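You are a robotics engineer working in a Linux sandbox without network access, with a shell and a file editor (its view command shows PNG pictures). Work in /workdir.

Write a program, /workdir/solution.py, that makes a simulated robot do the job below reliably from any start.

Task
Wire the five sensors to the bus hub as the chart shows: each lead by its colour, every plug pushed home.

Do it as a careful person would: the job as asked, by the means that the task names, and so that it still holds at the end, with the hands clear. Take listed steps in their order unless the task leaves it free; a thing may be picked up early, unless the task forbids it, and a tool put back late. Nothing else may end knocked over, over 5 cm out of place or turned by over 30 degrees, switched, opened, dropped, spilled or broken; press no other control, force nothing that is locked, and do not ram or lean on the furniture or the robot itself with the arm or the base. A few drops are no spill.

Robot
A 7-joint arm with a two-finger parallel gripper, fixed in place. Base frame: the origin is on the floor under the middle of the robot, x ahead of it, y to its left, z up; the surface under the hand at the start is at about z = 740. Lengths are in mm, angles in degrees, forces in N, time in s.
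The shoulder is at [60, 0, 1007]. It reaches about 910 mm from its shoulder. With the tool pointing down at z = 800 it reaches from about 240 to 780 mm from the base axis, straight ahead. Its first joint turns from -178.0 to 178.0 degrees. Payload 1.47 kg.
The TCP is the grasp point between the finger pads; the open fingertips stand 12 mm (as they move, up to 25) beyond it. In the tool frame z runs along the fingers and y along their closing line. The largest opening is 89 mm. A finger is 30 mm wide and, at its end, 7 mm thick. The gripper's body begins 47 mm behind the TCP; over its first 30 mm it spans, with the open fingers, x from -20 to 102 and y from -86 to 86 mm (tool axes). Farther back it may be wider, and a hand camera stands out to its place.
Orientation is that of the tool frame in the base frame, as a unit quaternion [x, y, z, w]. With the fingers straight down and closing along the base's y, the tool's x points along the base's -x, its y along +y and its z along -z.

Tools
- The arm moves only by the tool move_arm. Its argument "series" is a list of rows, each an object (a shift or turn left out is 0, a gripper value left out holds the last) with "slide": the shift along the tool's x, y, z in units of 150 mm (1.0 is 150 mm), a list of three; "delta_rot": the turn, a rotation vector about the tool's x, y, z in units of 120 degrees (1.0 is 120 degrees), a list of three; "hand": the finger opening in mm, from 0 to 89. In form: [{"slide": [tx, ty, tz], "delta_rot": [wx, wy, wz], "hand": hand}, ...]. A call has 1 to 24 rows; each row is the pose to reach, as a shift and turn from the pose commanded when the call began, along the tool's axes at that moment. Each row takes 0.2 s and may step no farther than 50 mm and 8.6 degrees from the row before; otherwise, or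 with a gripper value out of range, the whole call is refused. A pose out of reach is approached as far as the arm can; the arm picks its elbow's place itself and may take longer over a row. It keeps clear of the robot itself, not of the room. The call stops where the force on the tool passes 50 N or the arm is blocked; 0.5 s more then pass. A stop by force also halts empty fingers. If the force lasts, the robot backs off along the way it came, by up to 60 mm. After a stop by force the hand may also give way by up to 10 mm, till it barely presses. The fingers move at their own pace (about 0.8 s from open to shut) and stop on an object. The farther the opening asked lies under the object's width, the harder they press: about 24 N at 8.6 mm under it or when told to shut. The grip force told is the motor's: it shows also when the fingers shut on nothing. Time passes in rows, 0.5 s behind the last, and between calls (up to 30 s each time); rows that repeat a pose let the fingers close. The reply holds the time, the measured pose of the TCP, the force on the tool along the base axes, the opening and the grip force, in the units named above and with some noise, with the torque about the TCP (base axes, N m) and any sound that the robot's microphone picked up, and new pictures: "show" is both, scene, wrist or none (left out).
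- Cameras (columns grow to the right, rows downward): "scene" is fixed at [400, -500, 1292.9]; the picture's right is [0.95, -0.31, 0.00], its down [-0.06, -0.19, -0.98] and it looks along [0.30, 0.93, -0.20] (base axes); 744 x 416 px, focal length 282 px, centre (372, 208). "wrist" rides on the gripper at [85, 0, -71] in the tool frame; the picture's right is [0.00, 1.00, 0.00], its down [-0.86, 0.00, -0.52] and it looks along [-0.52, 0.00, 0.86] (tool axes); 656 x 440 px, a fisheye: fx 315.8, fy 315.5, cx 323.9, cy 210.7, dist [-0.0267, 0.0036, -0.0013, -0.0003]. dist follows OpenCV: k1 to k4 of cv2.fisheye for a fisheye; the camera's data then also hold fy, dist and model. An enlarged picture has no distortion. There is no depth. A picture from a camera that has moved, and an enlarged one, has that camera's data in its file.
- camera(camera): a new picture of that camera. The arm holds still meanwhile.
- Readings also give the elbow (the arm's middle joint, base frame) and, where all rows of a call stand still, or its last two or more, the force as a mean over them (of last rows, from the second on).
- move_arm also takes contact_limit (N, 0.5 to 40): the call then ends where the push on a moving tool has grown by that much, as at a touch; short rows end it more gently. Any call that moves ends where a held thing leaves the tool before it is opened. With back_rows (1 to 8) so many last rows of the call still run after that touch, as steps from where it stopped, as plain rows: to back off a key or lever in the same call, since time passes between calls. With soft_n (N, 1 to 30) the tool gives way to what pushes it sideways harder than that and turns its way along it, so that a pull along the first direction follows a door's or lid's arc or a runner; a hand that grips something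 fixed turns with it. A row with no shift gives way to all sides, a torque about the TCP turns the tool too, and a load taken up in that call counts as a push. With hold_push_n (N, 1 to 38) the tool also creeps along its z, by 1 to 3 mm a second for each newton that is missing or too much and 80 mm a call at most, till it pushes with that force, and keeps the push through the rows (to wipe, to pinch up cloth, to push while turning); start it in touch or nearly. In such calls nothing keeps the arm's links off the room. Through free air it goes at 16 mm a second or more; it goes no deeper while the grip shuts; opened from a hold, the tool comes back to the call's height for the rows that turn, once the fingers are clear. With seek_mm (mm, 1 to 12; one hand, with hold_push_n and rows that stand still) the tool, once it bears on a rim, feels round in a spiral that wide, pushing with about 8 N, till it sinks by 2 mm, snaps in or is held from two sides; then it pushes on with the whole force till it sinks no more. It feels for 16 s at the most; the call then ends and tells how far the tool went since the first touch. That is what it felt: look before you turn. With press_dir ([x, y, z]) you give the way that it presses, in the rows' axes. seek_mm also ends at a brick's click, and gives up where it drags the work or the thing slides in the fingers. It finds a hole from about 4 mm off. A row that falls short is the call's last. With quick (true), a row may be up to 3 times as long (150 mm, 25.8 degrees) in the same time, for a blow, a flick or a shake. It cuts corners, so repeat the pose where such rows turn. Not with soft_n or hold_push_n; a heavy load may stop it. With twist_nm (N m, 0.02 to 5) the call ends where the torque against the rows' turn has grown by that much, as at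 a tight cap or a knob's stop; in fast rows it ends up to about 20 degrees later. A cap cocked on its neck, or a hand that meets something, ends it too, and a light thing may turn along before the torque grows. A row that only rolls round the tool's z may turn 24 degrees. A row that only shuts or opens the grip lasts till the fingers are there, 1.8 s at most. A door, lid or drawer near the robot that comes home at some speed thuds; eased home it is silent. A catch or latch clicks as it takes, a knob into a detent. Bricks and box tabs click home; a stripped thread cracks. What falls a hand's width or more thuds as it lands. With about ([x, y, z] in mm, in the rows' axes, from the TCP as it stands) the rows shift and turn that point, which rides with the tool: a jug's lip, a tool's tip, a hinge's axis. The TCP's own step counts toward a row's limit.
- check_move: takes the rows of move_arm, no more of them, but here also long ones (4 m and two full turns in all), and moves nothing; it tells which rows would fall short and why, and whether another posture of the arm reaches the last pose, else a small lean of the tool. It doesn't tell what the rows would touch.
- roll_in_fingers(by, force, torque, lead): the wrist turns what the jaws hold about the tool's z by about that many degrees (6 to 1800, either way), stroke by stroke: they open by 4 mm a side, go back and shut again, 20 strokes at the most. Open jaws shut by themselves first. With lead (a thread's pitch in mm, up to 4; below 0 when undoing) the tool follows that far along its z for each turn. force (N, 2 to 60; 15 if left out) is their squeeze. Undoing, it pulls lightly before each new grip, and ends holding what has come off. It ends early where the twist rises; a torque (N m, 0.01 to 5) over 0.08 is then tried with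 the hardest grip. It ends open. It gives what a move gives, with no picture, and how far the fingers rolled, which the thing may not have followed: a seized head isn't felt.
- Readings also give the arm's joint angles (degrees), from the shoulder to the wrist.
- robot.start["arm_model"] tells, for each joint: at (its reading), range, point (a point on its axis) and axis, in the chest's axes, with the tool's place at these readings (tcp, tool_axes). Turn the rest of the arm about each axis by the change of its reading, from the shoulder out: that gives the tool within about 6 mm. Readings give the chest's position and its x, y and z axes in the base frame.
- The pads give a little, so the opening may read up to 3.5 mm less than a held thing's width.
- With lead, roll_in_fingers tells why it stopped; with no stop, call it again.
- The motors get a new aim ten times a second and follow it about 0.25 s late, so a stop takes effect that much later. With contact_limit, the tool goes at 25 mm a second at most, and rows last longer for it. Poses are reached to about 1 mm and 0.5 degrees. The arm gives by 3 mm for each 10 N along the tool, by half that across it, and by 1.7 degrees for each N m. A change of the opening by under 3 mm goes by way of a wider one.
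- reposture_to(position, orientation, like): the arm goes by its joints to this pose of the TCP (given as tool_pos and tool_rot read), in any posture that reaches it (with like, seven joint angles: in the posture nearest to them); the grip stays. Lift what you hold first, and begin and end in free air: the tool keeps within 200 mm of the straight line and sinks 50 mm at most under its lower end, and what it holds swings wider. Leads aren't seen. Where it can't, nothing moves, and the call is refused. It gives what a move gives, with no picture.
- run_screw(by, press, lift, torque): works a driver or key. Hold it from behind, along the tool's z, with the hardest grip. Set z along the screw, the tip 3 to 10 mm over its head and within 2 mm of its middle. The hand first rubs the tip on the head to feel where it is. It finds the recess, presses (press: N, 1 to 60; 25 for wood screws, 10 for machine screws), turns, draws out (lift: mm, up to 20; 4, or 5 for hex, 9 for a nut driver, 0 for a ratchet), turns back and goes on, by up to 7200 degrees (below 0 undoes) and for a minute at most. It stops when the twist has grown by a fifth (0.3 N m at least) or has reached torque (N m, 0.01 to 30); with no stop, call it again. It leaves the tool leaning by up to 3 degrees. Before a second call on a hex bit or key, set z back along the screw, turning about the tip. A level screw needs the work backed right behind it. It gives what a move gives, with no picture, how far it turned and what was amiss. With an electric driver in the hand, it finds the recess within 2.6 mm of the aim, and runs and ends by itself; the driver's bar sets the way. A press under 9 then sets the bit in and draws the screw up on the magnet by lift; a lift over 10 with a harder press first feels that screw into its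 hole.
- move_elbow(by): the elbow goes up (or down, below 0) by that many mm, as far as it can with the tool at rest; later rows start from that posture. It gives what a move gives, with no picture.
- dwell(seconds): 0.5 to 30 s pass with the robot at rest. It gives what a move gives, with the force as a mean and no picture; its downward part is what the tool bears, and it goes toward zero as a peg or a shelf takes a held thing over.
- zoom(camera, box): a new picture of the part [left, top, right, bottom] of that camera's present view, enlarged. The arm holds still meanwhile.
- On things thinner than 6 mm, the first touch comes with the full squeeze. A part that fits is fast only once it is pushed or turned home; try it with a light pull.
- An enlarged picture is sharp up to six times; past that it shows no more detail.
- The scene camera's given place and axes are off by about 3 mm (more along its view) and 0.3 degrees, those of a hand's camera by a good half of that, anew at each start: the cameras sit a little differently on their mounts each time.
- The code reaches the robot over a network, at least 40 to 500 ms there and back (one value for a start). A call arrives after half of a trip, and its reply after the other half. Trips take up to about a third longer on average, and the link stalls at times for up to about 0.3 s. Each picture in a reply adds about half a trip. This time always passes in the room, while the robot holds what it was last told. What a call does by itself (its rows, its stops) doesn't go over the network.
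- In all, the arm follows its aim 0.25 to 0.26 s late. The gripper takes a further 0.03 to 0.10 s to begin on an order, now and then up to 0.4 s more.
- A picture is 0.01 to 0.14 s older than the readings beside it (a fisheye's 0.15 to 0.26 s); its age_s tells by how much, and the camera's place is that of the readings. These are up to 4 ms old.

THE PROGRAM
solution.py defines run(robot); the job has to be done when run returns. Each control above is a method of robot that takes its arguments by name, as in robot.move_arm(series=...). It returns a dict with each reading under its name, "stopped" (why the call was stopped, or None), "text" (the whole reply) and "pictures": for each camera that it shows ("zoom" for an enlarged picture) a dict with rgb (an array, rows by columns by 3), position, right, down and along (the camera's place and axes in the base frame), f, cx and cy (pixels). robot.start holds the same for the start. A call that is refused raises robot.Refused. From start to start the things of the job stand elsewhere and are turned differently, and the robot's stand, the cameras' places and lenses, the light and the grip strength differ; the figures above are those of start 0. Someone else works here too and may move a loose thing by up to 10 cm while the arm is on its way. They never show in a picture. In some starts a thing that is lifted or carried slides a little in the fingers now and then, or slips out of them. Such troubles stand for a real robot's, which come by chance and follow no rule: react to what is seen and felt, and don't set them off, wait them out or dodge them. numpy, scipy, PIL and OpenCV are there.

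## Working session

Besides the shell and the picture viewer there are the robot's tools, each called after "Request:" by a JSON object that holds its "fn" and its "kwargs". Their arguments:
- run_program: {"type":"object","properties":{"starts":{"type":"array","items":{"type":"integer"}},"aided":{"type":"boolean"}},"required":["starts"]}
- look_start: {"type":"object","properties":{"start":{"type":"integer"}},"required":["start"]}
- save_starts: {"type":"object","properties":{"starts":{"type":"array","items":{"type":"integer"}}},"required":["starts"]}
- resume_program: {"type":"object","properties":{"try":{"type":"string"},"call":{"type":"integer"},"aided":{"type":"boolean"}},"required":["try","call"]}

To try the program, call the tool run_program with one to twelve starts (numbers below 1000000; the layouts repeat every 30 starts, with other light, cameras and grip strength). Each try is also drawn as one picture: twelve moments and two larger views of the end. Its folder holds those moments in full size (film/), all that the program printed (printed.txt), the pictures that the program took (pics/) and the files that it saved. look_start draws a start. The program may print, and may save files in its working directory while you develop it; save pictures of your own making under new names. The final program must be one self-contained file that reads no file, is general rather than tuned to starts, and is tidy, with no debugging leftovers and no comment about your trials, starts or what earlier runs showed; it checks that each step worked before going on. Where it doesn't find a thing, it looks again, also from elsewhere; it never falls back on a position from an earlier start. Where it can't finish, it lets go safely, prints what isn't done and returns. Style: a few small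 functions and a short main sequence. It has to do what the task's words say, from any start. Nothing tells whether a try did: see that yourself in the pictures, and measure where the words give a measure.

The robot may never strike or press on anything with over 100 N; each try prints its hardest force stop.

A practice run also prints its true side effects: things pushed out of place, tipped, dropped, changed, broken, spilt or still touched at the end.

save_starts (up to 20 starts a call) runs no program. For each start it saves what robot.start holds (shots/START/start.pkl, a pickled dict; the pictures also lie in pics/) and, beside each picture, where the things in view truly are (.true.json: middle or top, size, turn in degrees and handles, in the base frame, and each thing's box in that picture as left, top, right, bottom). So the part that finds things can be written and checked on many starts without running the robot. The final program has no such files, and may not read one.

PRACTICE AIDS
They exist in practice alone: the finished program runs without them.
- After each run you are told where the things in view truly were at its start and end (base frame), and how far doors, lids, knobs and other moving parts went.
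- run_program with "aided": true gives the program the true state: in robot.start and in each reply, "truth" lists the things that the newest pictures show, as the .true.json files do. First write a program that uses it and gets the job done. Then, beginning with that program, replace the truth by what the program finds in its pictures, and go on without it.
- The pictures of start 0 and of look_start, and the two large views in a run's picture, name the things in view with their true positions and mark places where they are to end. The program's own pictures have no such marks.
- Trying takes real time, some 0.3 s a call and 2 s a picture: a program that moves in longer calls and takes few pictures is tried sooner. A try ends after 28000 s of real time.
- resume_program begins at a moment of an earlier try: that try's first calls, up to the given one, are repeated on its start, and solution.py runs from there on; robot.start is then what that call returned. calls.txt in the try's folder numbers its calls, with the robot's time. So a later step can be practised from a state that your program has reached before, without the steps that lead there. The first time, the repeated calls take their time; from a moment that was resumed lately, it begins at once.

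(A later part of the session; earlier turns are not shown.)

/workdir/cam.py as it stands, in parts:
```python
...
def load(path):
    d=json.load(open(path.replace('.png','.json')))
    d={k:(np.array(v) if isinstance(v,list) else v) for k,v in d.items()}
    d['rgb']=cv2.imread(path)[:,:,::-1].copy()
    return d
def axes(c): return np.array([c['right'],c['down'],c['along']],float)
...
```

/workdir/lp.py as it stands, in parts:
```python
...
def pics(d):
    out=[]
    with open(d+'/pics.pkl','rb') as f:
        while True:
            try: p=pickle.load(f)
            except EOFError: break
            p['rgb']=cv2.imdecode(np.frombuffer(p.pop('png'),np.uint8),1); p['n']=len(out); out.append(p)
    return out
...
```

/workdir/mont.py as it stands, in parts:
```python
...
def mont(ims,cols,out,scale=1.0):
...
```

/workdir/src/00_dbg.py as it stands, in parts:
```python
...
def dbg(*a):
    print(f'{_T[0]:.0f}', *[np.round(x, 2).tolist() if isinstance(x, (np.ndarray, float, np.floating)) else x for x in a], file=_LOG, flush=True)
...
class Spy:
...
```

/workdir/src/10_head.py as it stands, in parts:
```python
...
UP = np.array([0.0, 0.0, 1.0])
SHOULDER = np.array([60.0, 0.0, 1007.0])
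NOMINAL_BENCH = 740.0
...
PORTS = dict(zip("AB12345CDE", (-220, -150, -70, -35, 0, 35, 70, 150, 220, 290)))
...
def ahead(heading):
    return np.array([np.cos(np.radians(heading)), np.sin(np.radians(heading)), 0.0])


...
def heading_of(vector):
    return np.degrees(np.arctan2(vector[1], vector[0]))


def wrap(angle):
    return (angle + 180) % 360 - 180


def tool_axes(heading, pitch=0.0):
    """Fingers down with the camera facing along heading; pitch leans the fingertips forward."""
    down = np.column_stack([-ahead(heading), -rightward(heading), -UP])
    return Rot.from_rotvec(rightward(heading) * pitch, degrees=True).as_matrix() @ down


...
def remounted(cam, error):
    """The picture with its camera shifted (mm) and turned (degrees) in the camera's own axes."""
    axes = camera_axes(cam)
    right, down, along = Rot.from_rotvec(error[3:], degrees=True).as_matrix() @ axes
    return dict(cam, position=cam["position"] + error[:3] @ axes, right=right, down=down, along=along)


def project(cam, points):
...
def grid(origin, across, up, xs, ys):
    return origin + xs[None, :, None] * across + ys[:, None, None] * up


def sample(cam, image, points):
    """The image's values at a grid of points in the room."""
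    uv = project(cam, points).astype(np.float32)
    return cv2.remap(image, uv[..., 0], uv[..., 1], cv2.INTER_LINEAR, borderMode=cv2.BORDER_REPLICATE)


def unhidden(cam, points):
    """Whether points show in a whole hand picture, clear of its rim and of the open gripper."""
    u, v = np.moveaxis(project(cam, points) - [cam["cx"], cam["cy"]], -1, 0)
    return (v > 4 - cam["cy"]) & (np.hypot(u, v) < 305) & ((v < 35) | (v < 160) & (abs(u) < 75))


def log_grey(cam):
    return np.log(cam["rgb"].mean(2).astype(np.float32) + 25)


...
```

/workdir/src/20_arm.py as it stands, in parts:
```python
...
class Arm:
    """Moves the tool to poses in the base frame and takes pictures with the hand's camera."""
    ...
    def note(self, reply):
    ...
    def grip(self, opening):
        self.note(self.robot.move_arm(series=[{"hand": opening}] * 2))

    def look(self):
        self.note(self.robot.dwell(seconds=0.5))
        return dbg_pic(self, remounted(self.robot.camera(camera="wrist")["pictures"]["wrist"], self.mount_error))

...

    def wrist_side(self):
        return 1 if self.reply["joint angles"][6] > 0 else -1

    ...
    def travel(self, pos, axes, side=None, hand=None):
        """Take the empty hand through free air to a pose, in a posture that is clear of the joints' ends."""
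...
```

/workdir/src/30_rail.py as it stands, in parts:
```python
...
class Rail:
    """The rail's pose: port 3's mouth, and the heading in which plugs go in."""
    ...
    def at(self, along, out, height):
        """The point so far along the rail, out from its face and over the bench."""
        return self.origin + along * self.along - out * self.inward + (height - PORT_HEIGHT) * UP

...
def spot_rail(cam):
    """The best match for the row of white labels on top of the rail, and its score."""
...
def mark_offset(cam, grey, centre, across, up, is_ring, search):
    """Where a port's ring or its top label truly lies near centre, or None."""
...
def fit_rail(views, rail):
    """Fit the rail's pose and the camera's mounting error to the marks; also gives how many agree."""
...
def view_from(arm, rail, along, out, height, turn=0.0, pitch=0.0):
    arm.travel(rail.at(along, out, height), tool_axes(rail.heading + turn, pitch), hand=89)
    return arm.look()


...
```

```bash
cd /workdir && cat src/30_rail.py ex4.py lp.py; ls; ls runs
```

```text
# ---------------------------------------------------------------- the rail

class Rail:
    """The rail's pose: port 3's mouth, and the heading in which plugs go in."""

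    def __init__(self, origin, heading):
        self.origin, self.heading = np.array(origin, float), heading
        self.inward, self.along = ahead(heading), rightward(heading)
        self.bench = self.origin[2] - PORT_HEIGHT

    def at(self, along, out, height):
        """The point so far along the rail, out from its face and over the bench."""
        return self.origin + along * self.along - out * self.inward + (height - PORT_HEIGHT) * UP

    def local(self, point):
        offset = point - self.origin
        return np.array([offset @ self.along, -offset @ self.inward, offset[2] + PORT_HEIGHT])

    def port(self, name):
        return self.at(PORTS[name], 0, PORT_HEIGHT)

    def label(self, name):
        return self.at(PORTS[name], -LABEL_BACK, LABEL_HEIGHT)


def spot_rail(cam):
    """The best match for the row of white labels on top of the rail, and its score."""
    res = 2.5
    along, back = np.meshgrid(np.arange(-240, 310, res), np.arange(-15, 16, res))
    pattern = np.where(abs(along) < 92, 0.2, 0.35)
    for name, place in PORTS.items():
        if name.isalpha():
            pattern[abs(along - place) < 23] = 0.5
        pattern[(abs(along - place) < 11) & (abs(back) < 11)] = 0.85
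    pattern = blur(pattern, 1) - blur(pattern, 5)
    grey, found = log_grey(cam), []
    xs, ys = np.arange(-650, 650, res), np.arange(350, 850, res)
    facing = heading_of(cam["position"] + 150 * ahead(heading_of(cam["along"])))
    for heading in np.arange(facing - 60, facing + 60, 2.0):
        points = grid((NOMINAL_BENCH + LABEL_HEIGHT) * UP, rightward(heading), ahead(heading), xs, ys)
        top = sample(cam, grey, points)
        top = blur(top, 1) - blur(top, 5)
        energy = cv2.matchTemplate(top * top, np.ones_like(pattern), cv2.TM_CCORR) + 0.002 * pattern.size
        match = cv2.matchTemplate(top, pattern, cv2.TM_CCORR) / np.sqrt(energy) / np.linalg.norm(pattern)
        _, score, _, (x, y) = cv2.minMaxLoc(match)
        mouth = points[y + 6, x + 96] - LABEL_BACK * ahead(heading) + (PORT_HEIGHT - LABEL_HEIGHT) * UP
        found.append((score, Rail(mouth, heading)))
    return max(found, key=lambda item: item[0])


def mark_offset(cam, grey, centre, across, up, is_ring, search):
    """Where a port's ring or its top label truly lies near centre, or None."""
    res = 0.4
    half = 27 if is_ring else 35
    x, y = np.meshgrid(*[np.arange(-half, half + 1) * res] * 2)
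    size = np.hypot(x, y) if is_ring else np.maximum(abs(x), abs(y))
    shape = (size < 7.5) - 0.7 * (size < 2.4) if is_ring else (size < 11) - 0.3 * (size < 7)
    reach = int(search / res)
    span = np.arange(-half - reach, half + reach + 1) * res
    match = cv2.matchTemplate(sample(cam, grey, grid(centre, across, up, span, span)), blur(shape, 1.5),
                              cv2.TM_CCOEFF_NORMED)
    _, score, _, (i, j) = cv2.minMaxLoc(match)
    if score < 0.65 or min(i, j) == 0 or max(i, j) == 2 * reach:
        return None
    dx, dy = (0.5 * (a - c) / (a - 2 * b + c - 1e-9) for a, b, c in (match[j, i - 1:i + 2], match[j - 1:j + 2, i]))
    return centre + res * ((i + dx - reach) * across + (j + dy - reach) * up)


def fit_rail(views, rail):
    """Fit the rail's pose and the camera's mounting error to the marks; also gives how many agree."""
    state = np.r_[rail.origin, rail.heading, np.zeros(6)]
    agree = 0
    for search, kinds in ((14, [Rail.label]), (4, [Rail.label, Rail.port]), (2, [Rail.label, Rail.port])):
        seen = []
        for index, view in enumerate(views):
            cam, grey = remounted(view, state[4:]), log_grey(view)
            for kind in kinds:
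                up = UP if kind is Rail.port else rail.inward
                for name in PORTS:
                    if unhidden(cam, kind(rail, name)):
                        point = mark_offset(cam, grey, kind(rail, name), rail.along, up, kind is Rail.port, search)
                        if point is not None:
                            seen.append((index, kind, name, project(cam, point)))
        if len(seen) < 12:
            return rail, state[4:], 0

        def misfit(x):
            cams, guess = [remounted(view, x[4:]) for view in views], Rail(x[:3], x[3])
            pixels = [project(cams[index], kind(guess, name)) - uv for index, kind, name, uv in seen]
            return np.r_[np.ravel(pixels) / 0.3, x[4:] / [1.5, 1.5, 2.5, 0.17, 0.17, 0.17]]

        fit = least_squares(misfit, state, loss="soft_l1")
        state, rail = fit.x, Rail(fit.x[:3], fit.x[3])
        agree = np.sum(np.hypot(*fit.fun[:-6].reshape(-1, 2).T) < 4)
    dbg('rail', np.round(state, 2).tolist(), agree, len(seen), 'rms', (0.3 * np.sqrt((fit.fun[:-6] ** 2).mean())).round(2))  #DBG
    return rail, state[4:], agree


def view_from(arm, rail, along, out, height, turn=0.0, pitch=0.0):
    arm.travel(rail.at(along, out, height), tool_axes(rail.heading + turn, pitch), hand=89)
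    return arm.look()


def find_rail(arm):
    """Look round for the rail, then measure it, and the camera's mounting, from close by."""
    bearing = heading_of(arm.pos - SHOULDER)
    for turn in (None, 0, -35, 35, -70, 70, -105, 105):
        if turn is not None:
            arm.travel(460 * ahead(bearing + turn) + (NOMINAL_BENCH + 310) * UP, tool_axes(bearing + turn - 15))
        score, rail = spot_rail(arm.look())
        dbg('spot', turn, score, rail.origin, rail.heading)  #DBG
        if score < 0.48:
            continue
        views = [view_from(arm, rail, 35, 115, 270)]
        score, rail = spot_rail(views[0])
        dbg('spot again', score, rail.origin, rail.heading)  #DBG
        if score < 0.48:
            continue
        for pose in ((-90, 60, 135, 20, 15), (-60, 30, 130, 0, 0), (30, 110, 150, -10, 30), (170, 50, 135, -35, 10)):
            views.append(view_from(arm, rail, *pose))
        rail, error, agree = fit_rail(views, rail)
        if agree >= 30:
            arm.mount_error = error
            return rail
    return None

def truth_plugs(arm, rail, colour):
    out=[]
    for t in arm.robot.truth:
        if t['name']==colour+' plug':
            h=t['yaw']+90; out.append((np.array(t['centre'])+7*ahead(h),h,t['tilt']))
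    return out
def show_truth(arm,rail):
    dbg('TRUTH',' '.join(f"{c[:3]}{np.round(rail.local(p)).astype(int).tolist()}{wrap(h-rail.heading):.0f}/{t}" for c in COLOURS for p,h,t in truth_plugs(arm,rail,c)))
def run(robot):
    arm=Arm(Spy(robot)); rail=find_rail(arm); arm.dbg_rail=(rail.origin,rail.heading)
    view_from(arm,rail,35,130,270,0,45)
    plan=[('red','B1'),('black','5C'),('green','3A'),('yellow','D2'),('blue','4E')]
    for colour,ports in plan:
      for port in ports:
        view_from(arm,rail,35,200,250); show_truth(arm,rail)
        free=[p for p in truth_plugs(arm,rail,colour) if rail.local(p[0])[2]<20]
        if not free: continue
        sgn=1 if PORTS[port]==max(PORTS[p] for p in ports) else -1
        front,h,_=max(free,key=lambda p:sgn*rail.local(p[0])[0])
        best=None
        for pitch in (0,5,10,15,20):
            R0,R1=tool_axes(h,pitch),tool_axes(rail.heading,pitch)
            a=np.radians(pitch)
            up=FINGER_REACH*np.cos(a)+FINGER_HALF*np.sin(a)+1.5-6
            back=FINGER_REACH*np.sin(a)+FINGER_HALF*np.cos(a)+3
            p0=front-back*ahead(h)+up*UP; p1=rail.port(port)-back*rail.inward+up*UP
            if max(stretch(p0,R0),stretch(p1,R1))<700: break
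        m={s:min(twist_room(p,R)+s*wrist_twist(p,R) for p,R in((p0,R0),(p1,R1))) for s in(-1,1)}
        side=arm.wrist_side() if m[arm.wrist_side()]>0 else max(m,key=m.get)
        dbg('=== ',colour,port,'pitch',pitch,'margins',m,side)
        arm.travel(p0+90*UP+40*ahead(h),R0,side,hand=89); arm.look()
        arm.go(p0+25*UP,R0,hand=22); arm.settle(p0+25*UP,R0,1)
        arm.go(p0+10*UP,R0); arm.go(p0,R0,contact_limit=6); dbg('err',arm.pos-p0)
        arm.grip(0); hold=arm.axes.T@(front-arm.pos); dbg('hold',hold,arm.opening)
        arm.go(arm.pos+50*UP-10*ahead(h),step=25)
        arm.zoom([224,160,424,360]); show_truth(arm,rail)
        tcp=lambda out,dz=0:rail.port(port)-(out+PIN_LENGTH)*rail.inward-R1@hold+dz*UP
        arm.go(tcp(45,25),R1,step=25)
        arm.go(tcp(45),R1,step=25)
        arm.zoom([224,160,424,360]); show_truth(arm,rail)
        for out in (20,10,4): arm.go(tcp(out),R1); dbg('err',rail.local(arm.pos)-rail.local(tcp(out)))
        arm.heard=''
        arm.go(tcp(-9),R1,contact_limit=5,step=3); dbg('stage1',rail.local(arm.pos)-rail.local(tcp(0)))
        if (arm.pos-tcp(0))@rail.inward<3:
            arm.note(arm.robot.move_arm(series=[{}]*3,hold_push_n=18,seek_mm=5,press_dir=(arm.axes.T@rail.inward).tolist()))
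        else: arm.go(arm.pos+16*rail.inward,contact_limit=16,step=3)
        dbg('stage2',rail.local(arm.pos)-rail.local(tcp(0)),arm.heard)
        arm.go(arm.pos+0.15*(arm.force@rail.inward)*rail.inward)
        arm.grip(22); arm.go(arm.pos+60*UP)
    view_from(arm,rail,35,200,250); show_truth(arm,rail)
    view_from(arm,rail,35,100,150,0,20)
import pickle,cv2,numpy as np,sys,glob
def pics(d):
    out=[]
    with open(d+'/pics.pkl','rb') as f:
        while True:
            try: p=pickle.load(f)
            except EOFError: break
            p['rgb']=cv2.imdecode(np.frombuffer(p.pop('png'),np.uint8),1); p['n']=len(out); out.append(p)
    return out
def tag(p):
    im=p['rgb'][:,:,::-1].copy(); cv2.putText(im,f"{p['n']} t{p['t']:.0f}",(4,im.shape[0]-8),0,0.8,(0,255,255),2); return im
if __name__=='__main__':
    from mont import mont
    ims=[]
    for a in sys.argv[3:]:
        d,ns=a.split(':'); P=pics(glob.glob('runs/'+d.replace('_','_start'))[0])
        ims+=[tag(P[int(n)]) for n in ns.split(',')]
    mont(ims,int(sys.argv[1]),'v/a.png',float(sys.argv[2]))
base.py
cam.py
ex1.py
ex2.py
ex3.py
ex4.py
kin.py
lay.py
lp.py
mont.py
pics
runs
shots
solution.py
src
start0
t_cal.py
t_rail.py
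v
002_start1
004_start3
005_start3
006_start0
006_start13
006_start2
006_start24
006_start26
006_start5
006_start6
006_start8
007_start0
007_start13
007_start24
007_start3
```

```bash
cd /workdir && cat kin.py lay.py mont.py; python -c "
import pickle
s=pickle.load(open('shots/0/start.pkl','rb'))
print(s['arm_model'])
"; python lp.py 3 0.75 007_0:6,7,8,9,10,11
```

```text
import numpy as np,pickle
from scipy.spatial.transform import Rotation as Rot
from scipy.optimize import minimize
from base import tool_axes
M=pickle.load(open('shots/0/start.pkl','rb'))['arm_model']
AT=np.array(M['at']);PT=np.array(M['point']);AX=np.array(M['axis']);AX/=np.linalg.norm(AX,axis=1)[:,None];RG=np.array(M['range'])
def fk(q):
    Rs=Rot.from_rotvec(AX*np.radians(q-AT)[:,None]).as_matrix()
    p=np.array(M['tcp']);R=np.array(M['tool_axes']).T; e=PT[3].copy()
    for i in range(6,-1,-1):
        p=PT[i]+Rs[i]@(p-PT[i]);R=Rs[i]@R
        if i<3:e=PT[i]+Rs[i]@(e-PT[i])
    return p+[0,0,1007],R,e+[0,0,1007]
if __name__=='__main__':
  for pitch in (0,15):
    for r in (350,450,550,620,660,690,710,740,760):
      res=[]
      for emin in (1180,1100,1000):
        # largest heading relative to azimuth with J7>=-170
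        def con(x):
            p,R,e=fk(x[:7]); return np.r_[(p-[60+r,0,785])/10,Rot.from_matrix(tool_axes(x[7],pitch).T@R).as_rotvec(degrees=True)]
        o=minimize(lambda x:-x[7],np.r_[-20,40,30,90,-25,55,-165,0],method='SLSQP',bounds=[(a+5,b-5) for a,b in RG]+[(-90,120)],constraints=[dict(type='eq',fun=con),dict(type='ineq',fun=lambda x:(fk(x[:7])[2][2]-emin)/10)],options=dict(maxiter=200))
        res.append(f"{o.x[7]:.0f} {np.round(o.x[:7]).astype(int).tolist()}" if np.abs(con(o.x)).max()<0.05 and o.success else 'x')
      print(pitch,r,' | '.join(res))
import json,pickle,numpy as np
for i in range(30):
    th={}
    for c in('scene','wrist'):
        for t in json.load(open(f'shots/{i}/pics/000_{c}.true.json'))['things']:
            th[(t['name'],tuple(t['centre']))]=t
    s=pickle.load(open(f'shots/{i}/start.pkl','rb'))
    print(i,s['tool_pos'],set(k[0] for k in th if 'plug' not in k[0] and 'lead' not in k[0]))
    print('   ',' '.join(f"{k[0][:3]}({k[1][0]:.0f},{k[1][1]:.0f},{k[1][2]:.0f},{t['yaw']:.0f},{t['tilt']})" for k,t in th.items() if 'plug' in k[0]))
import sys,cv2,numpy as np
def mont(ims,cols,out,scale=1.0):
    ims=[cv2.imread(i) if isinstance(i,str) else i for i in ims]
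    ims=[cv2.resize(i,None,fx=scale,fy=scale,interpolation=cv2.INTER_AREA if scale<1 else cv2.INTER_CUBIC) for i in ims]
    h=max(i.shape[0] for i in ims);w=max(i.shape[1] for i in ims)
    rows=(len(ims)+cols-1)//cols
    M=np.zeros((rows*h,cols*w,3),np.uint8)
    for k,i in enumerate(ims):
        M[k//cols*h:k//cols*h+i.shape[0],k%cols*w:k%cols*w+i.shape[1]]=i
    cv2.imwrite(out,M)
if __name__=='__main__':
    mont(sys.argv[4:],int(sys.argv[1]),sys.argv[3],float(sys.argv[2]))
{'at': [61.85, -23.53, -0.27, 122.07, -0.11, 81.45, -118.38], 'range': [[-175.0, 175.0], [-116.0, 118.0], [-175.0, 175.0], [-3.0, 181.0], [-175.0, 175.0], [-95.0, 178.0], [-175.0, 175.0]], 'point': [[60.0, 0.0, 0.0], [60.0, 0.0, 0.0], [4.8, -103.1, 268.6], [27.8, -60.8, 289.6], [194.3, 247.3, 315.3], [194.3, 247.3, 315.3], [230.5, 314.1, 218.3]], 'axis': [[0.0, 0.0, 1.0], [-0.8817, 0.4717, 0.0], [-0.1883, -0.3519, 0.9169], [-0.8797, 0.4755, 0.0019], [0.47, 0.8701, -0.1487], [-0.8798, 0.4753, -0.0001], [0.0, -0.0001, -1.0]], 'slides': [False, False, False, False, False, False, False], 'tcp': [230.5, 314.1, 68.5], 'tool_axes': [[-1.0, 0.0, 0.0], [0.0, 1.0, -0.0001], [0.0, -0.0001, -1.0]]}
```

View /workdir/v/a.png

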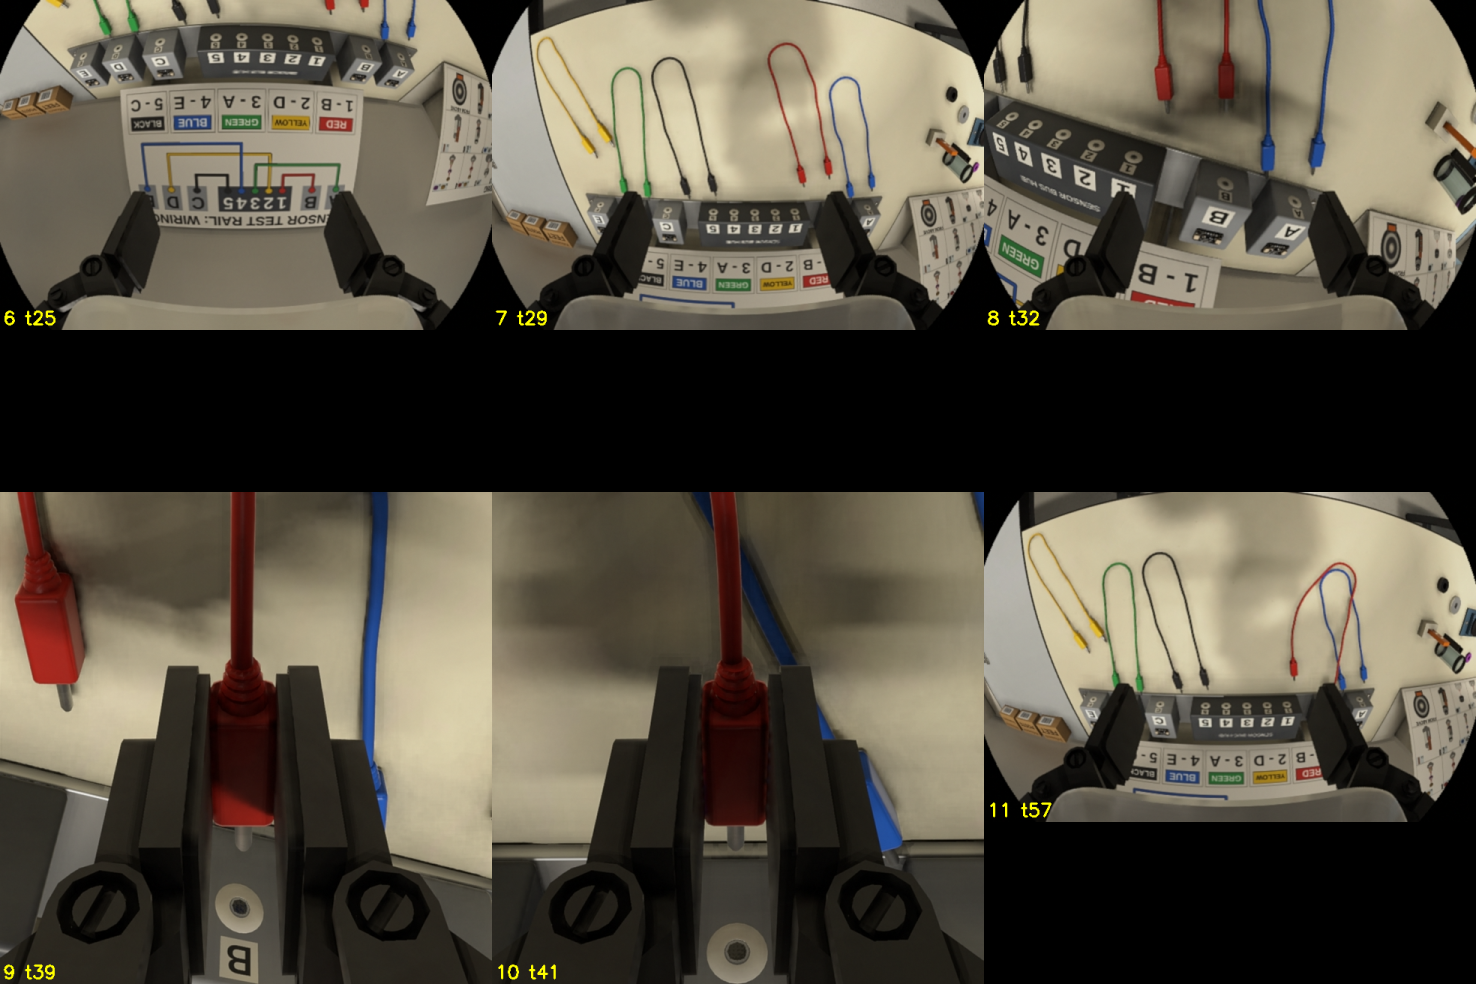

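```bash
cd /workdir && ls runs/007_start0 runs/007_start0/film | head -40; python - <<'E'
import json
t=json.load(open('shots/0/pics/000_scene.true.json'))
for x in t['things']: print({k:v for k,v in x.items() if k!='box'})
E
```

```text
runs/007_start0:
calls.txt
film
film.png
log.txt
pics
pics.pkl
printed.txt
solution.py

runs/007_start0/film:
00_0s.png
01_24s.png
02_43s.png
03_69s.png
04_87s.png
05_111s.png
06_133s.png
07_167s.png
08_199s.png
09_250s.png
10_293s.png
11_360s.png
{'name': 'red lead', 'centre': [203.0, 510.0, 742.0], 'corners': [[154.0, 438.0, 742.0], [185.0, 426.0, 742.0], [266.0, 592.0, 746.0], [223.0, 612.0, 746.0]], 'top_z': 746.0}
{'name': 'red plug', 'centre': [234.0, 636.0, 746.0], 'size': [12.0, 12.0, 42.0], 'yaw': -24.0, 'tilt': 90, 'foot_top_z': [740.0, 752.0]}
{'name': 'red plug', 'centre': [278.0, 617.0, 746.0], 'size': [12.0, 12.0, 42.0], 'yaw': -24.0, 'tilt': 90, 'foot_top_z': [740.0, 752.0]}
{'name': 'yellow lead', 'centre': [436.0, 204.0, 742.0], 'corners': [[392.0, 130.0, 742.0], [424.0, 119.0, 742.0], [491.0, 292.0, 746.0], [445.0, 307.0, 746.0]], 'top_z': 746.0}
{'name': 'yellow plug', 'centre': [453.0, 333.0, 746.0], 'size': [12.0, 12.0, 42.0], 'yaw': -18.0, 'tilt': 90, 'foot_top_z': [740.0, 752.0]}
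{'name': 'yellow plug', 'centre': [499.0, 318.0, 746.0], 'size': [12.0, 12.0, 42.0], 'yaw': -18.0, 'tilt': 90, 'foot_top_z': [740.0, 752.0]}
{'name': 'green lead', 'centre': [411.0, 351.0, 742.0], 'corners': [[354.0, 286.0, 742.0], [504.0, 396.0, 746.0], [474.0, 433.0, 746.0], [333.0, 312.0, 742.0]], 'top_z': 746.0}
{'name': 'green plug', 'centre': [494.0, 450.0, 746.0], 'size': [12.0, 12.0, 42.0], 'yaw': -51.0, 'tilt': 91, 'foot_top_z': [740.0, 753.0]}
{'name': 'green plug', 'centre': [525.0, 413.0, 746.0], 'size': [12.0, 12.0, 42.0], 'yaw': -51.0, 'tilt': 90, 'foot_top_z': [740.0, 752.0]}
{'name': 'blue lead', 'centre': [161.0, 605.0, 742.0], 'corners': [[115.0, 533.0, 742.0], [149.0, 522.0, 742.0], [219.0, 691.0, 746.0], [174.0, 708.0, 746.0]], 'top_z': 746.0}
{'name': 'blue plug', 'centre': [183.0, 733.0, 746.0], 'size': [12.0, 12.0, 42.0], 'yaw': -20.0, 'tilt': 90, 'foot_top_z': [740.0, 752.0]}
{'name': 'blue plug', 'centre': [228.0, 716.0, 746.0], 'size': [12.0, 12.0, 42.0], 'yaw': -20.0, 'tilt': 91, 'foot_top_z': [740.0, 753.0]}
{'name': 'black lead', 'centre': [344.0, 405.0, 742.0], 'corners': [[280.0, 347.0, 742.0], [307.0, 327.0, 742.0], [421.0, 474.0, 746.0], [382.0, 502.0, 746.0]], 'top_z': 746.0}
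{'name': 'black plug', 'centre': [397.0, 524.0, 746.0], 'size': [12.0, 12.0, 42.0], 'yaw': -35.0, 'tilt': 90, 'foot_top_z': [740.0, 752.0]}
{'name': 'black plug', 'centre': [437.0, 497.0, 746.0], 'size': [12.0, 12.0, 42.0], 'yaw': -35.0, 'tilt': 90, 'foot_top_z': [740.0, 752.0]}
```

View /workdir/runs/007_start0/film/02_43s.png

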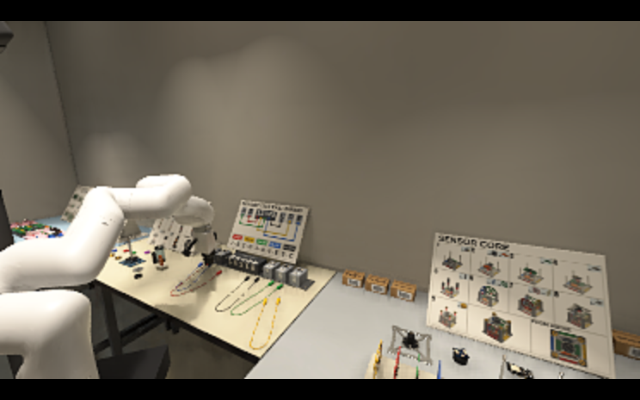

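```bash
cd /workdir && grep -h "^[0-9]* rail" runs/007_*/log.txt; python - <<'E'
import json,numpy as np
for i in range(30):
    th={}
    for c in('scene','wrist'):
        for t in json.load(open(f'shots/{i}/pics/000_{c}.true.json'))['things']:
            th[(t['name'],tuple(t['centre']))]=t
    print(i,sum('plug' in k[0] for k in th), [ (k[0],k[1]) for k in th if 'plug' not in k[0] and 'lead' not in k[0]])
E
```

```text
20 rail [370.93, 596.89, 771.96, 45.13, 0.66, 1.55, 1.94, 0.18, -0.36, 0.02] 60 60 rms 0.19
22 rail [476.3, 490.54, 771.8, 45.04, -0.25, -0.77, 1.97, 0.15, 0.03, 0.03] 60 60 rms 0.16
21 rail [406.98, 562.58, 772.28, 45.08, 0.55, -0.94, 0.76, 0.1, 0.16, -0.0] 60 60 rms 0.13
24 rail [584.99, 161.17, 772.22, -0.11, 1.2, 0.41, -0.62, 0.16, -0.13, -0.1] 60 60 rms 0.2
0 10 []
1 10 []
2 10 []
3 10 []
4 10 [('orange brush block', (81.0, 612.0, 777.0))]
5 10 []
6 10 [('knurled ring nut', (4.0, 626.0, 746.0))]
7 10 []
8 10 []
9 10 [('orange brush block', (81.0, 612.0, 777.0))]
10 10 [('orange brush block', (-25.0, 718.0, 777.0))]
11 10 [('orange brush block', (-25.0, 718.0, 777.0))]
12 10 []
13 10 [('knurled ring nut', (39.0, 590.0, 746.0))]
14 10 []
15 10 []
16 10 []
17 10 []
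18 10 []
19 10 [('orange brush block', (11.0, 682.0, 777.0))]
20 10 []
21 10 []
22 10 [('orange brush block', (81.0, 612.0, 777.0))]
23 10 []
24 10 []
25 10 []
26 10 [('knurled ring nut', (-67.0, 626.0, 746.0))]
27 10 []
28 10 []
29 10 []
```

```bash
cd /workdir && python - <<'E'
import re
s=open('src/20_arm.py').read()
i=s.index("    def wrist_side(self):")
s=s[:i]+'''    def travel(self, pos, axes):
        """Take the empty hand through free air to a pose, by the joints and with the elbow up."""
        bearing = heading_of(pos - SHOULDER)
        like = [bearing, 20, 0, 100, 0, 65, wrap(bearing - heading_of(axes[:, 1]) + 270)]
        try:
            self.note(self.robot.reposture_to(position=pos.tolist(), like=like,
                                              orientation=Rot.from_matrix(axes).as_quat().tolist()))
        except self.robot.Refused as why:
            dbg('refused', why)  #DBG
            return False
        return not self.reply["stopped"]


def stretch(pos, axes):
    """How far the wrist is from the shoulder."""
    return np.linalg.norm(pos - 247 * axes[:, 2] - SHOULDER)
'''
open('src/20_arm.py','w').write(s)
s=open('src/30_rail.py').read()
i=s.index("def view_from(")
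s=s[:i]+'''def view_from(arm, rail, along, out, height, turn=0.0, pitch=0.0):
    """A picture from a pose by the rail, turned a little where the last joint would be at its end."""
    pos = rail.at(along, out, height)
    twist = wrap(rail.heading + turn - heading_of(pos - SHOULDER))
    arm.travel(pos, tool_axes(rail.heading + turn + np.copysign(max(0, 10 - abs(twist)), twist), pitch))
    return arm.look()


def find_rail(arm):
    """Look round for the rail, then measure it, and the camera's mounting, from close by."""
    bearing = heading_of(arm.pos - SHOULDER)
    for turn in (None, 0, -35, 35, -70, 70, -105, 105):
        if turn is not None:
            arm.travel(460 * ahead(bearing + turn) + (NOMINAL_BENCH + 310) * UP, tool_axes(bearing + turn - 15))
        score, rail = spot_rail(arm.look())
        dbg('spot', turn, score, rail.origin, rail.heading)  #DBG
        if score < 0.48:
            continue
        views = [view_from(arm, rail, 35, 115, 270)]
        score, rail = spot_rail(views[0])
        dbg('spot again', score, rail.origin, rail.heading)  #DBG
        if score < 0.48:
            continue
        for pose in ((-90, 60, 135, 20, 15), (30, 110, 150, -10, 30), (170, 50, 135, -35, 10),
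                     (140, 30, 150, 180, -5), (-60, 30, 150, 180, -5)):
            views.append(view_from(arm, rail, *pose))
        rail, error, agree = fit_rail(views, rail)
        if agree >= 30:
            arm.mount_error = error
            return rail
    return None
'''
open('src/30_rail.py','w').write(s)
E
cat > ex5.py <<'E'

def run(robot):
    arm=Arm(Spy(robot)); rail=find_rail(arm); arm.dbg_rail=(rail.origin,rail.heading)
    view_from(arm,rail,35,150,250,0,35)
    view_from(arm,rail,35,130,300,180,-75)
    arm.grip(22)
    view_from(arm,rail,-110,150,260,180,-5)
    view_from(arm,rail,180,150,260,180,-5)
E
cat > mk.sh <<'E'
#!/bin/sh
cat src/10_head.py src/00_dbg.py src/[2-8]*.py "$@" > solution.py
E
chmod +x mk.sh; ./mk.sh ex5.py
```

```text
(no output)
```

Request:
{"fn": "run_program", "kwargs": {"starts": [30,33,34], "aided": true}}

```text
start 30: the program ran to its end; ended at 44 s after 33 calls; force stops 0; side effects: none; picture: runs/008_start30/film.png
truly, at the start (base frame, mm): red lead middle [203.0, 510.0, 742.0]; red plug middle [234.0, 636.0, 746.0], turned -24.0 degrees; red plug middle [278.0, 617.0, 746.0], turned -24.0 degrees; yellow lead middle [436.0, 204.0, 742.0]; yellow plug middle [453.0, 333.0, 746.0], turned -18.0 degrees; yellow plug middle [499.0, 318.0, 746.0], turned -18.0 degrees; green lead middle [411.0, 351.0, 742.0]; green plug middle [494.0, 450.0, 746.0], turned -51.0 degrees; green plug middle [525.0, 413.0, 746.0], turned -51.0 degrees; blue lead middle [161.0, 605.0, 742.0]; blue plug middle [183.0, 733.0, 746.0], turned -20.0 degrees; blue plug middle [228.0, 716.0, 746.0], turned -20.0 degrees; black lead middle [344.0, 405.0, 742.0]; black plug middle [397.0, 524.0, 746.0], turned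 -35.0 degrees; black plug middle [437.0, 497.0, 746.0], turned -35.0 degrees
truly, at the end (base frame, mm): red lead middle [203.0, 510.0, 742.0]; red plug middle [234.0, 636.0, 746.0], turned -24.0 degrees; red plug middle [278.0, 617.0, 746.0], turned -24.0 degrees; yellow lead middle [436.0, 204.0, 742.0]; yellow plug middle [453.0, 333.0, 746.0], turned -18.0 degrees; yellow plug middle [499.0, 318.0, 746.0], turned -18.0 degrees; green lead middle [411.0, 351.0, 742.0]; green plug middle [494.0, 450.0, 746.0], turned -51.0 degrees; green plug middle [525.0, 413.0, 746.0], turned -51.0 degrees; blue lead middle [161.0, 605.0, 742.0]; blue plug middle [183.0, 733.0, 746.0], turned -20.0 degrees; blue plug middle [228.0, 716.0, 746.0], turned -20.0 degrees; black lead middle [344.0, 405.0, 742.0]; black plug middle [397.0, 524.0, 746.0], turned -35.0 degrees; black plug middle [437.0, 497.0, 746.0], turned -35.0 degrees

start 33: the program ran to its end; ended at 49 s after 33 calls; force stops 0; side effects: none; picture: runs/008_start33/film.png
truly, at the start (base frame, mm): red lead middle [405.0, 246.0, 742.0]; red plug middle [532.0, 274.0, 746.0], turned -88.0 degrees; red plug middle [533.0, 226.0, 746.0], turned -88.0 degrees; yellow lead middle [310.0, -38.0, 742.0]; yellow plug middle [439.0, -48.0, 746.0], turned -105.0 degrees; yellow plug middle [427.0, -94.0, 746.0], turned -105.0 degrees; green lead middle [348.0, 41.0, 742.0]; green plug middle [475.0, 70.0, 746.0], turned -88.0 degrees; green plug middle [476.0, 22.0, 746.0], turned -88.0 degrees; blue lead middle [378.0, 380.0, 742.0]; blue plug middle [507.0, 395.0, 746.0], turned -94.0 degrees; blue plug middle [504.0, 347.0, 746.0], turned -94.0 degrees; black lead middle [424.0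, 172.0, 742.0]; black plug middle [554.0, 179.0, 746.0], turned -98.0 degrees; black plug middle [547.0, 131.0, 746.0], turned -98.0 degrees; orange brush block middle [440.0, 525.0, 777.0], turned -90.0 degrees
truly, at the end (base frame, mm): red lead middle [405.0, 246.0, 742.0]; red plug middle [532.0, 274.0, 746.0], turned -88.0 degrees; red plug middle [533.0, 226.0, 746.0], turned -88.0 degrees; yellow lead middle [310.0, -38.0, 742.0]; yellow plug middle [439.0, -48.0, 746.0], turned -105.0 degrees; yellow plug middle [427.0, -94.0, 746.0], turned -105.0 degrees; green lead middle [348.0, 41.0, 742.0]; green plug middle [475.0, 70.0, 746.0], turned -88.0 degrees; green plug middle [476.0, 22.0, 746.0], turned -88.0 degrees; blue lead middle [378.0, 380.0, 742.0]; blue plug middle [507.0, 395.0, 746.0], turned -94.0 degrees; blue plug middle [504.0, 347.0, 746.0], turned -94.0 degrees; black lead middle [424.0, 172.0, 742.0]; black plug middle [554.0, 179.0, 746.0], turned -98.0 degrees; black plug middle [547.0, 131.0, 746.0], turned -98.0 degrees

start 34: the program ran to its end; ended at 67 s after 33 calls; force stops 0; side effects: none; picture: runs/008_start34/film.png
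truly, at the start (base frame, mm): red lead middle [267.0, 273.0, 742.0]; red plug middle [298.0, 399.0, 746.0], turned -25.0 degrees; red plug middle [342.0, 378.0, 746.0], turned -25.0 degrees; yellow lead middle [529.0, 132.0, 742.0]; yellow plug middle [604.0, 238.0, 746.0], turned -46.0 degrees; yellow plug middle [638.0, 204.0, 746.0], turned -46.0 degrees; green lead middle [420.0, 241.0, 742.0]; green plug middle [498.0, 345.0, 746.0], turned -47.0 degrees; green plug middle [530.0, 310.0, 746.0], turned -47.0 degrees; blue lead middle [156.0, 406.0, 742.0]; blue plug middle [211.0, 523.0, 746.0], turned -36.0 degrees; blue plug middle [250.0, 495.0, 746.0], turned -36.0 degrees; black lead middle [337.0, 342.0, 743.0]; black plug middle [419.0, 441.0, 746.0], turned -52.0 degrees; black plug middle [449.0, 403.0, 746.0], turned -52.0 degrees
truly, at the end (base frame, mm): red lead middle [267.0, 273.0, 742.0]; red plug middle [298.0, 399.0, 746.0], turned -25.0 degrees; red plug middle [342.0, 378.0, 746.0], turned -25.0 degrees; yellow lead middle [529.0, 132.0, 742.0]; yellow plug middle [604.0, 238.0, 746.0], turned -46.0 degrees; yellow plug middle [638.0, 204.0, 746.0], turned -46.0 degrees; green lead middle [420.0, 241.0, 742.0]; green plug middle [498.0, 345.0, 746.0], turned -47.0 degrees; green plug middle [530.0, 310.0, 746.0], turned -47.0 degrees; blue lead middle [156.0, 406.0, 742.0]; blue plug middle [211.0, 523.0, 746.0], turned -36.0 degrees; blue plug middle [250.0, 495.0, 746.0], turned -36.0 degrees; black lead middle [337.0, 342.0, 743.0]; black plug middle [419.0, 441.0, 746.0], turned -52.0 degrees; black plug middle [449.0, 403.0, 746.0], turned -52.0 degrees
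```

```bash
cd /workdir && grep -h "^[0-9]* \(rail\|refu\)" runs/008_*/log.txt; cut -c1-150 runs/008_start34/log.txt | grep '^      \.' | uniq -f 2 -w 30 | head -30; python lp.py 3 0.9 008_33:5,7,8,9,10 008_34:10
```

```text
25 rail [370.03, 596.08, 772.11, 44.97, -1.84, 0.57, 0.22, 0.05, 0.1, -0.04] 57 57 rms 0.14
32 refused it found no way there; nothing moved
27 rail [583.25, 159.44, 772.37, 0.04, -0.51, -1.04, -5.67, 0.09, -0.15, -0.1] 59 59 rms 0.22
35 refused it found no way there; nothing moved
40 rail [442.18, 454.46, 772.9, 45.03, 0.11, -0.84, -0.3, 0.12, -0.18, 0.06] 59 59 rms 0.23
      . 0.0 [406.2, 53.1, 1100.1] F [0.3, 0.6, -0.7] o 88.8 q [82, -45, -46, 116, -31, 97, -139] 
      . 1.2 [406.2, 53.1, 1100.1] F [0.0, 0.2, 0.1] o 88.8 q [82, -45, -46, 116, -31, 97, -139] 
      . 5.5 [380.0, 352.1, 1009.8] F [-0.7, -0.5, 0.1] o 88.8 q [61, 0, -13, 110, 0, 71, -170] 
      . 6.9 [380.0, 352.0, 1009.9] F [-0.1, 0.0, 0.2] o 88.8 q [61, 0, -14, 110, 0, 70, -170] 
      . 16.7 [337.4, 475.6, 875.3] F [0.3, 0.7, -0.2] o 88.8 q [73, 13, -14, 122, 12, 31, 161] 
      . 18.1 [337.4, 475.6, 875.3] F [-0.2, 0.0, 0.1] o 88.8 q [73, 13, -14, 122, 12, 31, 161] 
      . 25.5 [384.7, 354.6, 890.0] F [0.0, 0.6, -0.2] o 88.8 q [51, -4, -6, 146, -37, 10, -134] 
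      . 26.9 [384.7, 354.6, 890.0] F [-0.3, 0.2, -0.1] o 88.8 q [51, -4, -6, 146, -37, 10, -134] 
      . 29.4 [525.2, 295.4, 875.4] F [0.3, 0.2, 0.1] o 88.8 q [14, 17, 21, 116, -15, 41, -145] 
      . 30.9 [525.0, 295.0, 875.3] F [0.0, 0.1, 0.1] o 88.8 q [14, 16, 21, 116, -16, 41, -145] 
      . 35.3 [518.6, 330.2, 889.7] F [0.6, -0.1, -0.2] o 88.8 q [23, 19, 14, 107, -5, 49, -5] 
      . 36.7 [518.6, 330.2, 889.7] F [-0.1, 0.0, 0.0] o 88.8 q [23, 19, 14, 107, -5, 49, -5] 
      . 39.0 [380.4, 474.9, 890.8] F [-0.3, -0.4, -0.3] o 88.8 q [49, 20, 8, 105, -6, 50, 16] 
      . 40.4 [379.5, 474.8, 889.8] F [-0.1, 0.3, 0.0] o 88.8 q [49, 20, 9, 105, -6, 50, 16] 
      . 47.0 [360.7, 323.8, 990.5] F [0.2, 0.2, -0.7] o 88.8 q [67, -27, -20, 151, -37, 24, -141] 
      . 48.4 [360.9, 323.8, 990.6] F [-0.1, -0.4, -0.1] o 88.8 q [67, -27, -20, 151, -37, 24, -141] 
      . 53.6 [375.3, 337.3, 1041.1] F [-0.2, 1.2, 0.4] o 88.8 q [-26, -33, 60, 165, -25, -54, 40] 
      . 55.0 [374.9, 337.7, 1040.9] F [-0.0, -0.2, -0.2] o 88.8 q [-26, -33, 60, 165, -25, -54, 40] 
      . 60.9 [258.4, 426.9, 1000.9] F [-0.4, -0.3, 0.4] o 21.7 q [65, -4, 1, 118, -2, 62, 22] 
      . 62.3 [258.5, 426.0, 1001.0] F [-0.0, 0.0, 0.1] o 21.7 q [65, -5, 1, 118, -2, 62, 22] 
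      . 65.0 [464.0, 220.4, 1000.9] F [1.2, -0.6, -0.2] o 21.7 q [27, -6, 1, 120, 2, 62, -18] 
      . 66.4 [463.5, 220.9, 1000.9] F [-0.2, 0.1, -0.2] o 21.7 q [27, -6, 1, 120, 2, 62, -18] 
```

View /workdir/v/a.png

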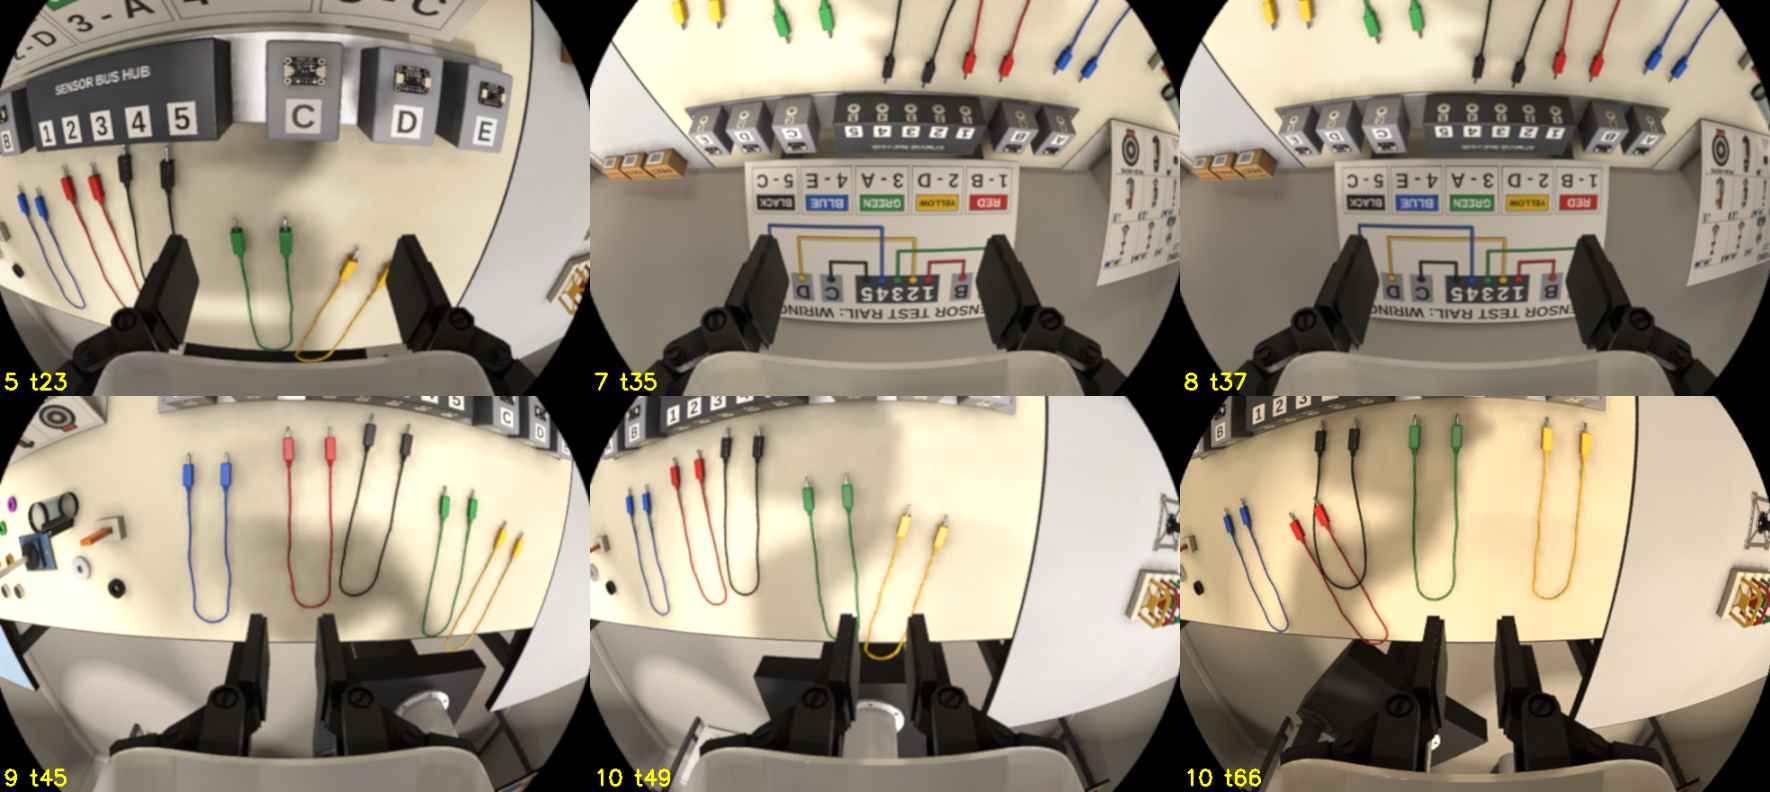

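```bash
cd /workdir && cat > lib.py <<'E'
import glob,numpy as np
def dbg(*a): 
    if VERBOSE: print(*a)
VERBOSE=False
def dbg_reply(a): pass
def dbg_pic(a,c): return c
for _f in sorted(glob.glob('/workdir/src/[1-8]*.py')): exec(compile(open(_f).read(),_f,'exec'))
from lp import pics
E
cat > t_fit.py <<'E'
import lib,sys
from lib import *
for d in sorted(glob.glob(sys.argv[1])):
    P=pics(d); P=[p for p in P if p['rail'] is None][-6:]
    rail=Rail(*pics(d)[-1]['rail'])
    rail,err,agree=fit_rail(P,rail)
    seen=[]
    for index,view in enumerate(P):
        cam,grey=remounted(view,err),log_grey(view)
        for kind in (Rail.label,Rail.port):
            up=UP if kind is Rail.port else rail.inward
            for name in PORTS:
                if unhidden(cam,kind(rail,name)):
                    pt=mark_offset(cam,grey,kind(rail,name),rail.along,up,kind is Rail.port,2)
                    if pt is not None: seen.append((index,kind,name,project(cam,pt)))
    print(d,rail.origin.round(2),round(rail.heading,2),err.round(2),[sum(s[0]==i and s[1] is k for s in seen) for i in range(6) for k in (Rail.label,Rail.port)])
    for mode in ('label','f','both'):
        def mis(x):
            cams=[remounted(v,x[4:10]) for v in P]
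            if mode!='label': cams=[dict(c,f=c['f']*(1+x[12]/100),fy=c['fy']*(1+x[12]/100)) for c in cams]
            g=Rail(x[:3],x[3]); off=(x[10]*g.inward+x[11]*UP)*(mode!='f')
            return np.r_[np.ravel([project(cams[i],k(g,n)+(off if k is Rail.label else 0))-uv for i,k,n,uv in seen])/0.3,x[4:10]/[1.5,1.5,2.5,.17,.17,.17],x[10:]/5]
        f=least_squares(mis,np.r_[rail.origin,rail.heading,err,0,0,0],loss='soft_l1')
        print('  ',mode,f.x.round(2).tolist(),(0.3*np.sqrt((f.fun[:-9]**2).mean())).round(3))
E
python t_fit.py 'runs/008*'; grep -h TRUTH runs/007_start3/log.txt | tail -1; python - <<'E'
import sys; sys.path.insert(0,'/workdir')
from lp import pics
for d in ('007_start3','007_start0'):
    print([(t['name'][:3],t['centre']) for t in pics('/workdir/runs/'+d)[-2]['truth'] if 'plug' in t['name']])
E
```

```text
runs/008_start30 [370.03 596.08 772.11] 44.97 [-1.84  0.57  0.22  0.05  0.1  -0.04] [5, 9, 5, 6, 5, 10, 3, 4, 5, 0, 5, 0]
   label [370.08, 596.13, 772.07, 44.97, -1.83, 0.63, 0.19, 0.05, 0.1, -0.04, -0.09, 0.14, 0.0] 0.139
   f [370.04, 596.09, 772.11, 44.97, -1.84, 0.57, 0.04, 0.06, 0.1, -0.04, 0.0, 0.0, 0.07] 0.141
   both [370.13, 596.16, 772.07, 44.97, -1.83, 0.65, -0.2, 0.05, 0.1, -0.04, -0.14, 0.19, 0.14] 0.136
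runs/008_start33 [583.25 159.44 772.37] 0.04 [-0.51 -1.04 -5.67  0.09 -0.15 -0.1 ] [4, 10, 5, 7, 5, 10, 3, 5, 5, 0, 5, 0]
   label [583.25, 159.44, 772.45, 0.04, -0.5, -1.07, -5.66, 0.09, -0.15, -0.1, -0.01, -0.14, 0.0] 0.216
   f [583.26, 159.43, 772.38, 0.04, -0.49, -1.04, -5.92, 0.09, -0.14, -0.1, -0.0, 0.0, 0.09] 0.22
   both [583.28, 159.44, 772.45, 0.04, -0.49, -1.05, -5.86, 0.1, -0.14, -0.1, -0.05, -0.11, 0.06] 0.216
runs/008_start34 [442.18 454.46 772.9 ] 45.03 [ 0.11 -0.84 -0.3   0.12 -0.18  0.06] [5, 10, 5, 6, 5, 10, 3, 5, 5, 0, 5, 0]
   label [442.08, 454.37, 772.92, 45.03, 0.1, -0.96, -0.25, 0.12, -0.19, 0.06, 0.2, -0.22, 0.0] 0.231
   f [442.19, 454.47, 772.92, 45.03, 0.1, -0.84, -0.82, 0.12, -0.19, 0.06, 0.0, 0.0, 0.18] 0.232
   both [442.11, 454.4, 772.93, 45.03, 0.1, -0.93, -0.57, 0.12, -0.19, 0.06, 0.15, -0.17, 0.11] 0.231
381 TRUTH red[-149, 0, 32]0/90 red[-69, 0, 32]0/90 yel[-34, 0, 32]0/89 yel[221, 0, 32]0/90 gre[99, 77, 6]-70/90 gre[1, 0, 32]0/90 blu[36, 0, 32]0/90 blu[265, 30, 9]-179/68 bla[71, 2, 32]0/91 bla[151, 0, 32]0/91
[('red', [578.0, 310.0, 772.0]), ('red', [578.0, 230.0, 772.0]), ('yel', [578.0, 195.0, 772.0]), ('yel', [578.0, -60.0, 772.0]), ('gre', [505.0, 69.0, 746.0]), ('gre', [578.0, 160.0, 772.0]), ('blu', [578.0, 125.0, 772.0]), ('blu', [561.0, -104.0, 749.0]), ('bla', [576.0, 90.0, 772.0]), ('bla', [578.0, 10.0, 772.0])]
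[('red', [260.0, 698.0, 772.0]), ('red', [317.0, 642.0, 772.0]), ('yel', [341.0, 617.0, 772.0]), ('yel', [520.0, 435.0, 772.0]), ('gre', [209.0, 746.0, 772.0]), ('gre', [366.0, 593.0, 772.0]), ('blu', [189.0, 618.0, 747.0]), ('blu', [522.0, 381.0, 748.0]), ('bla', [416.0, 543.0, 772.0]), ('bla', [471.0, 486.0, 772.0])]
```

```bash
cd /workdir && cat > t_chart.py <<'E'
from lib import *
from mont import mont
ims=[]
for d,n in (('007_start0',6),('007_start3',6),('007_start13',6),('007_start24',6),('008_start30',7),('008_start33',7),('008_start34',7),('008_start34',8)):
    P=pics('runs/'+d); p=P[n]; rail=Rail(*p['rail'])
    up=np.cos(np.radians(28))*UP+np.sin(np.radians(28))*rail.inward
    im=sample(p,p['rgb'],grid(rail.at(35,-130,144),rail.along,up,np.arange(-260,260.),np.arange(190,-130.,-1)))
    ims.append(im[:,:,::-1])
mont(ims,3,'v/a.png',1)
E
python t_chart.py
```

```text
(no output)
```

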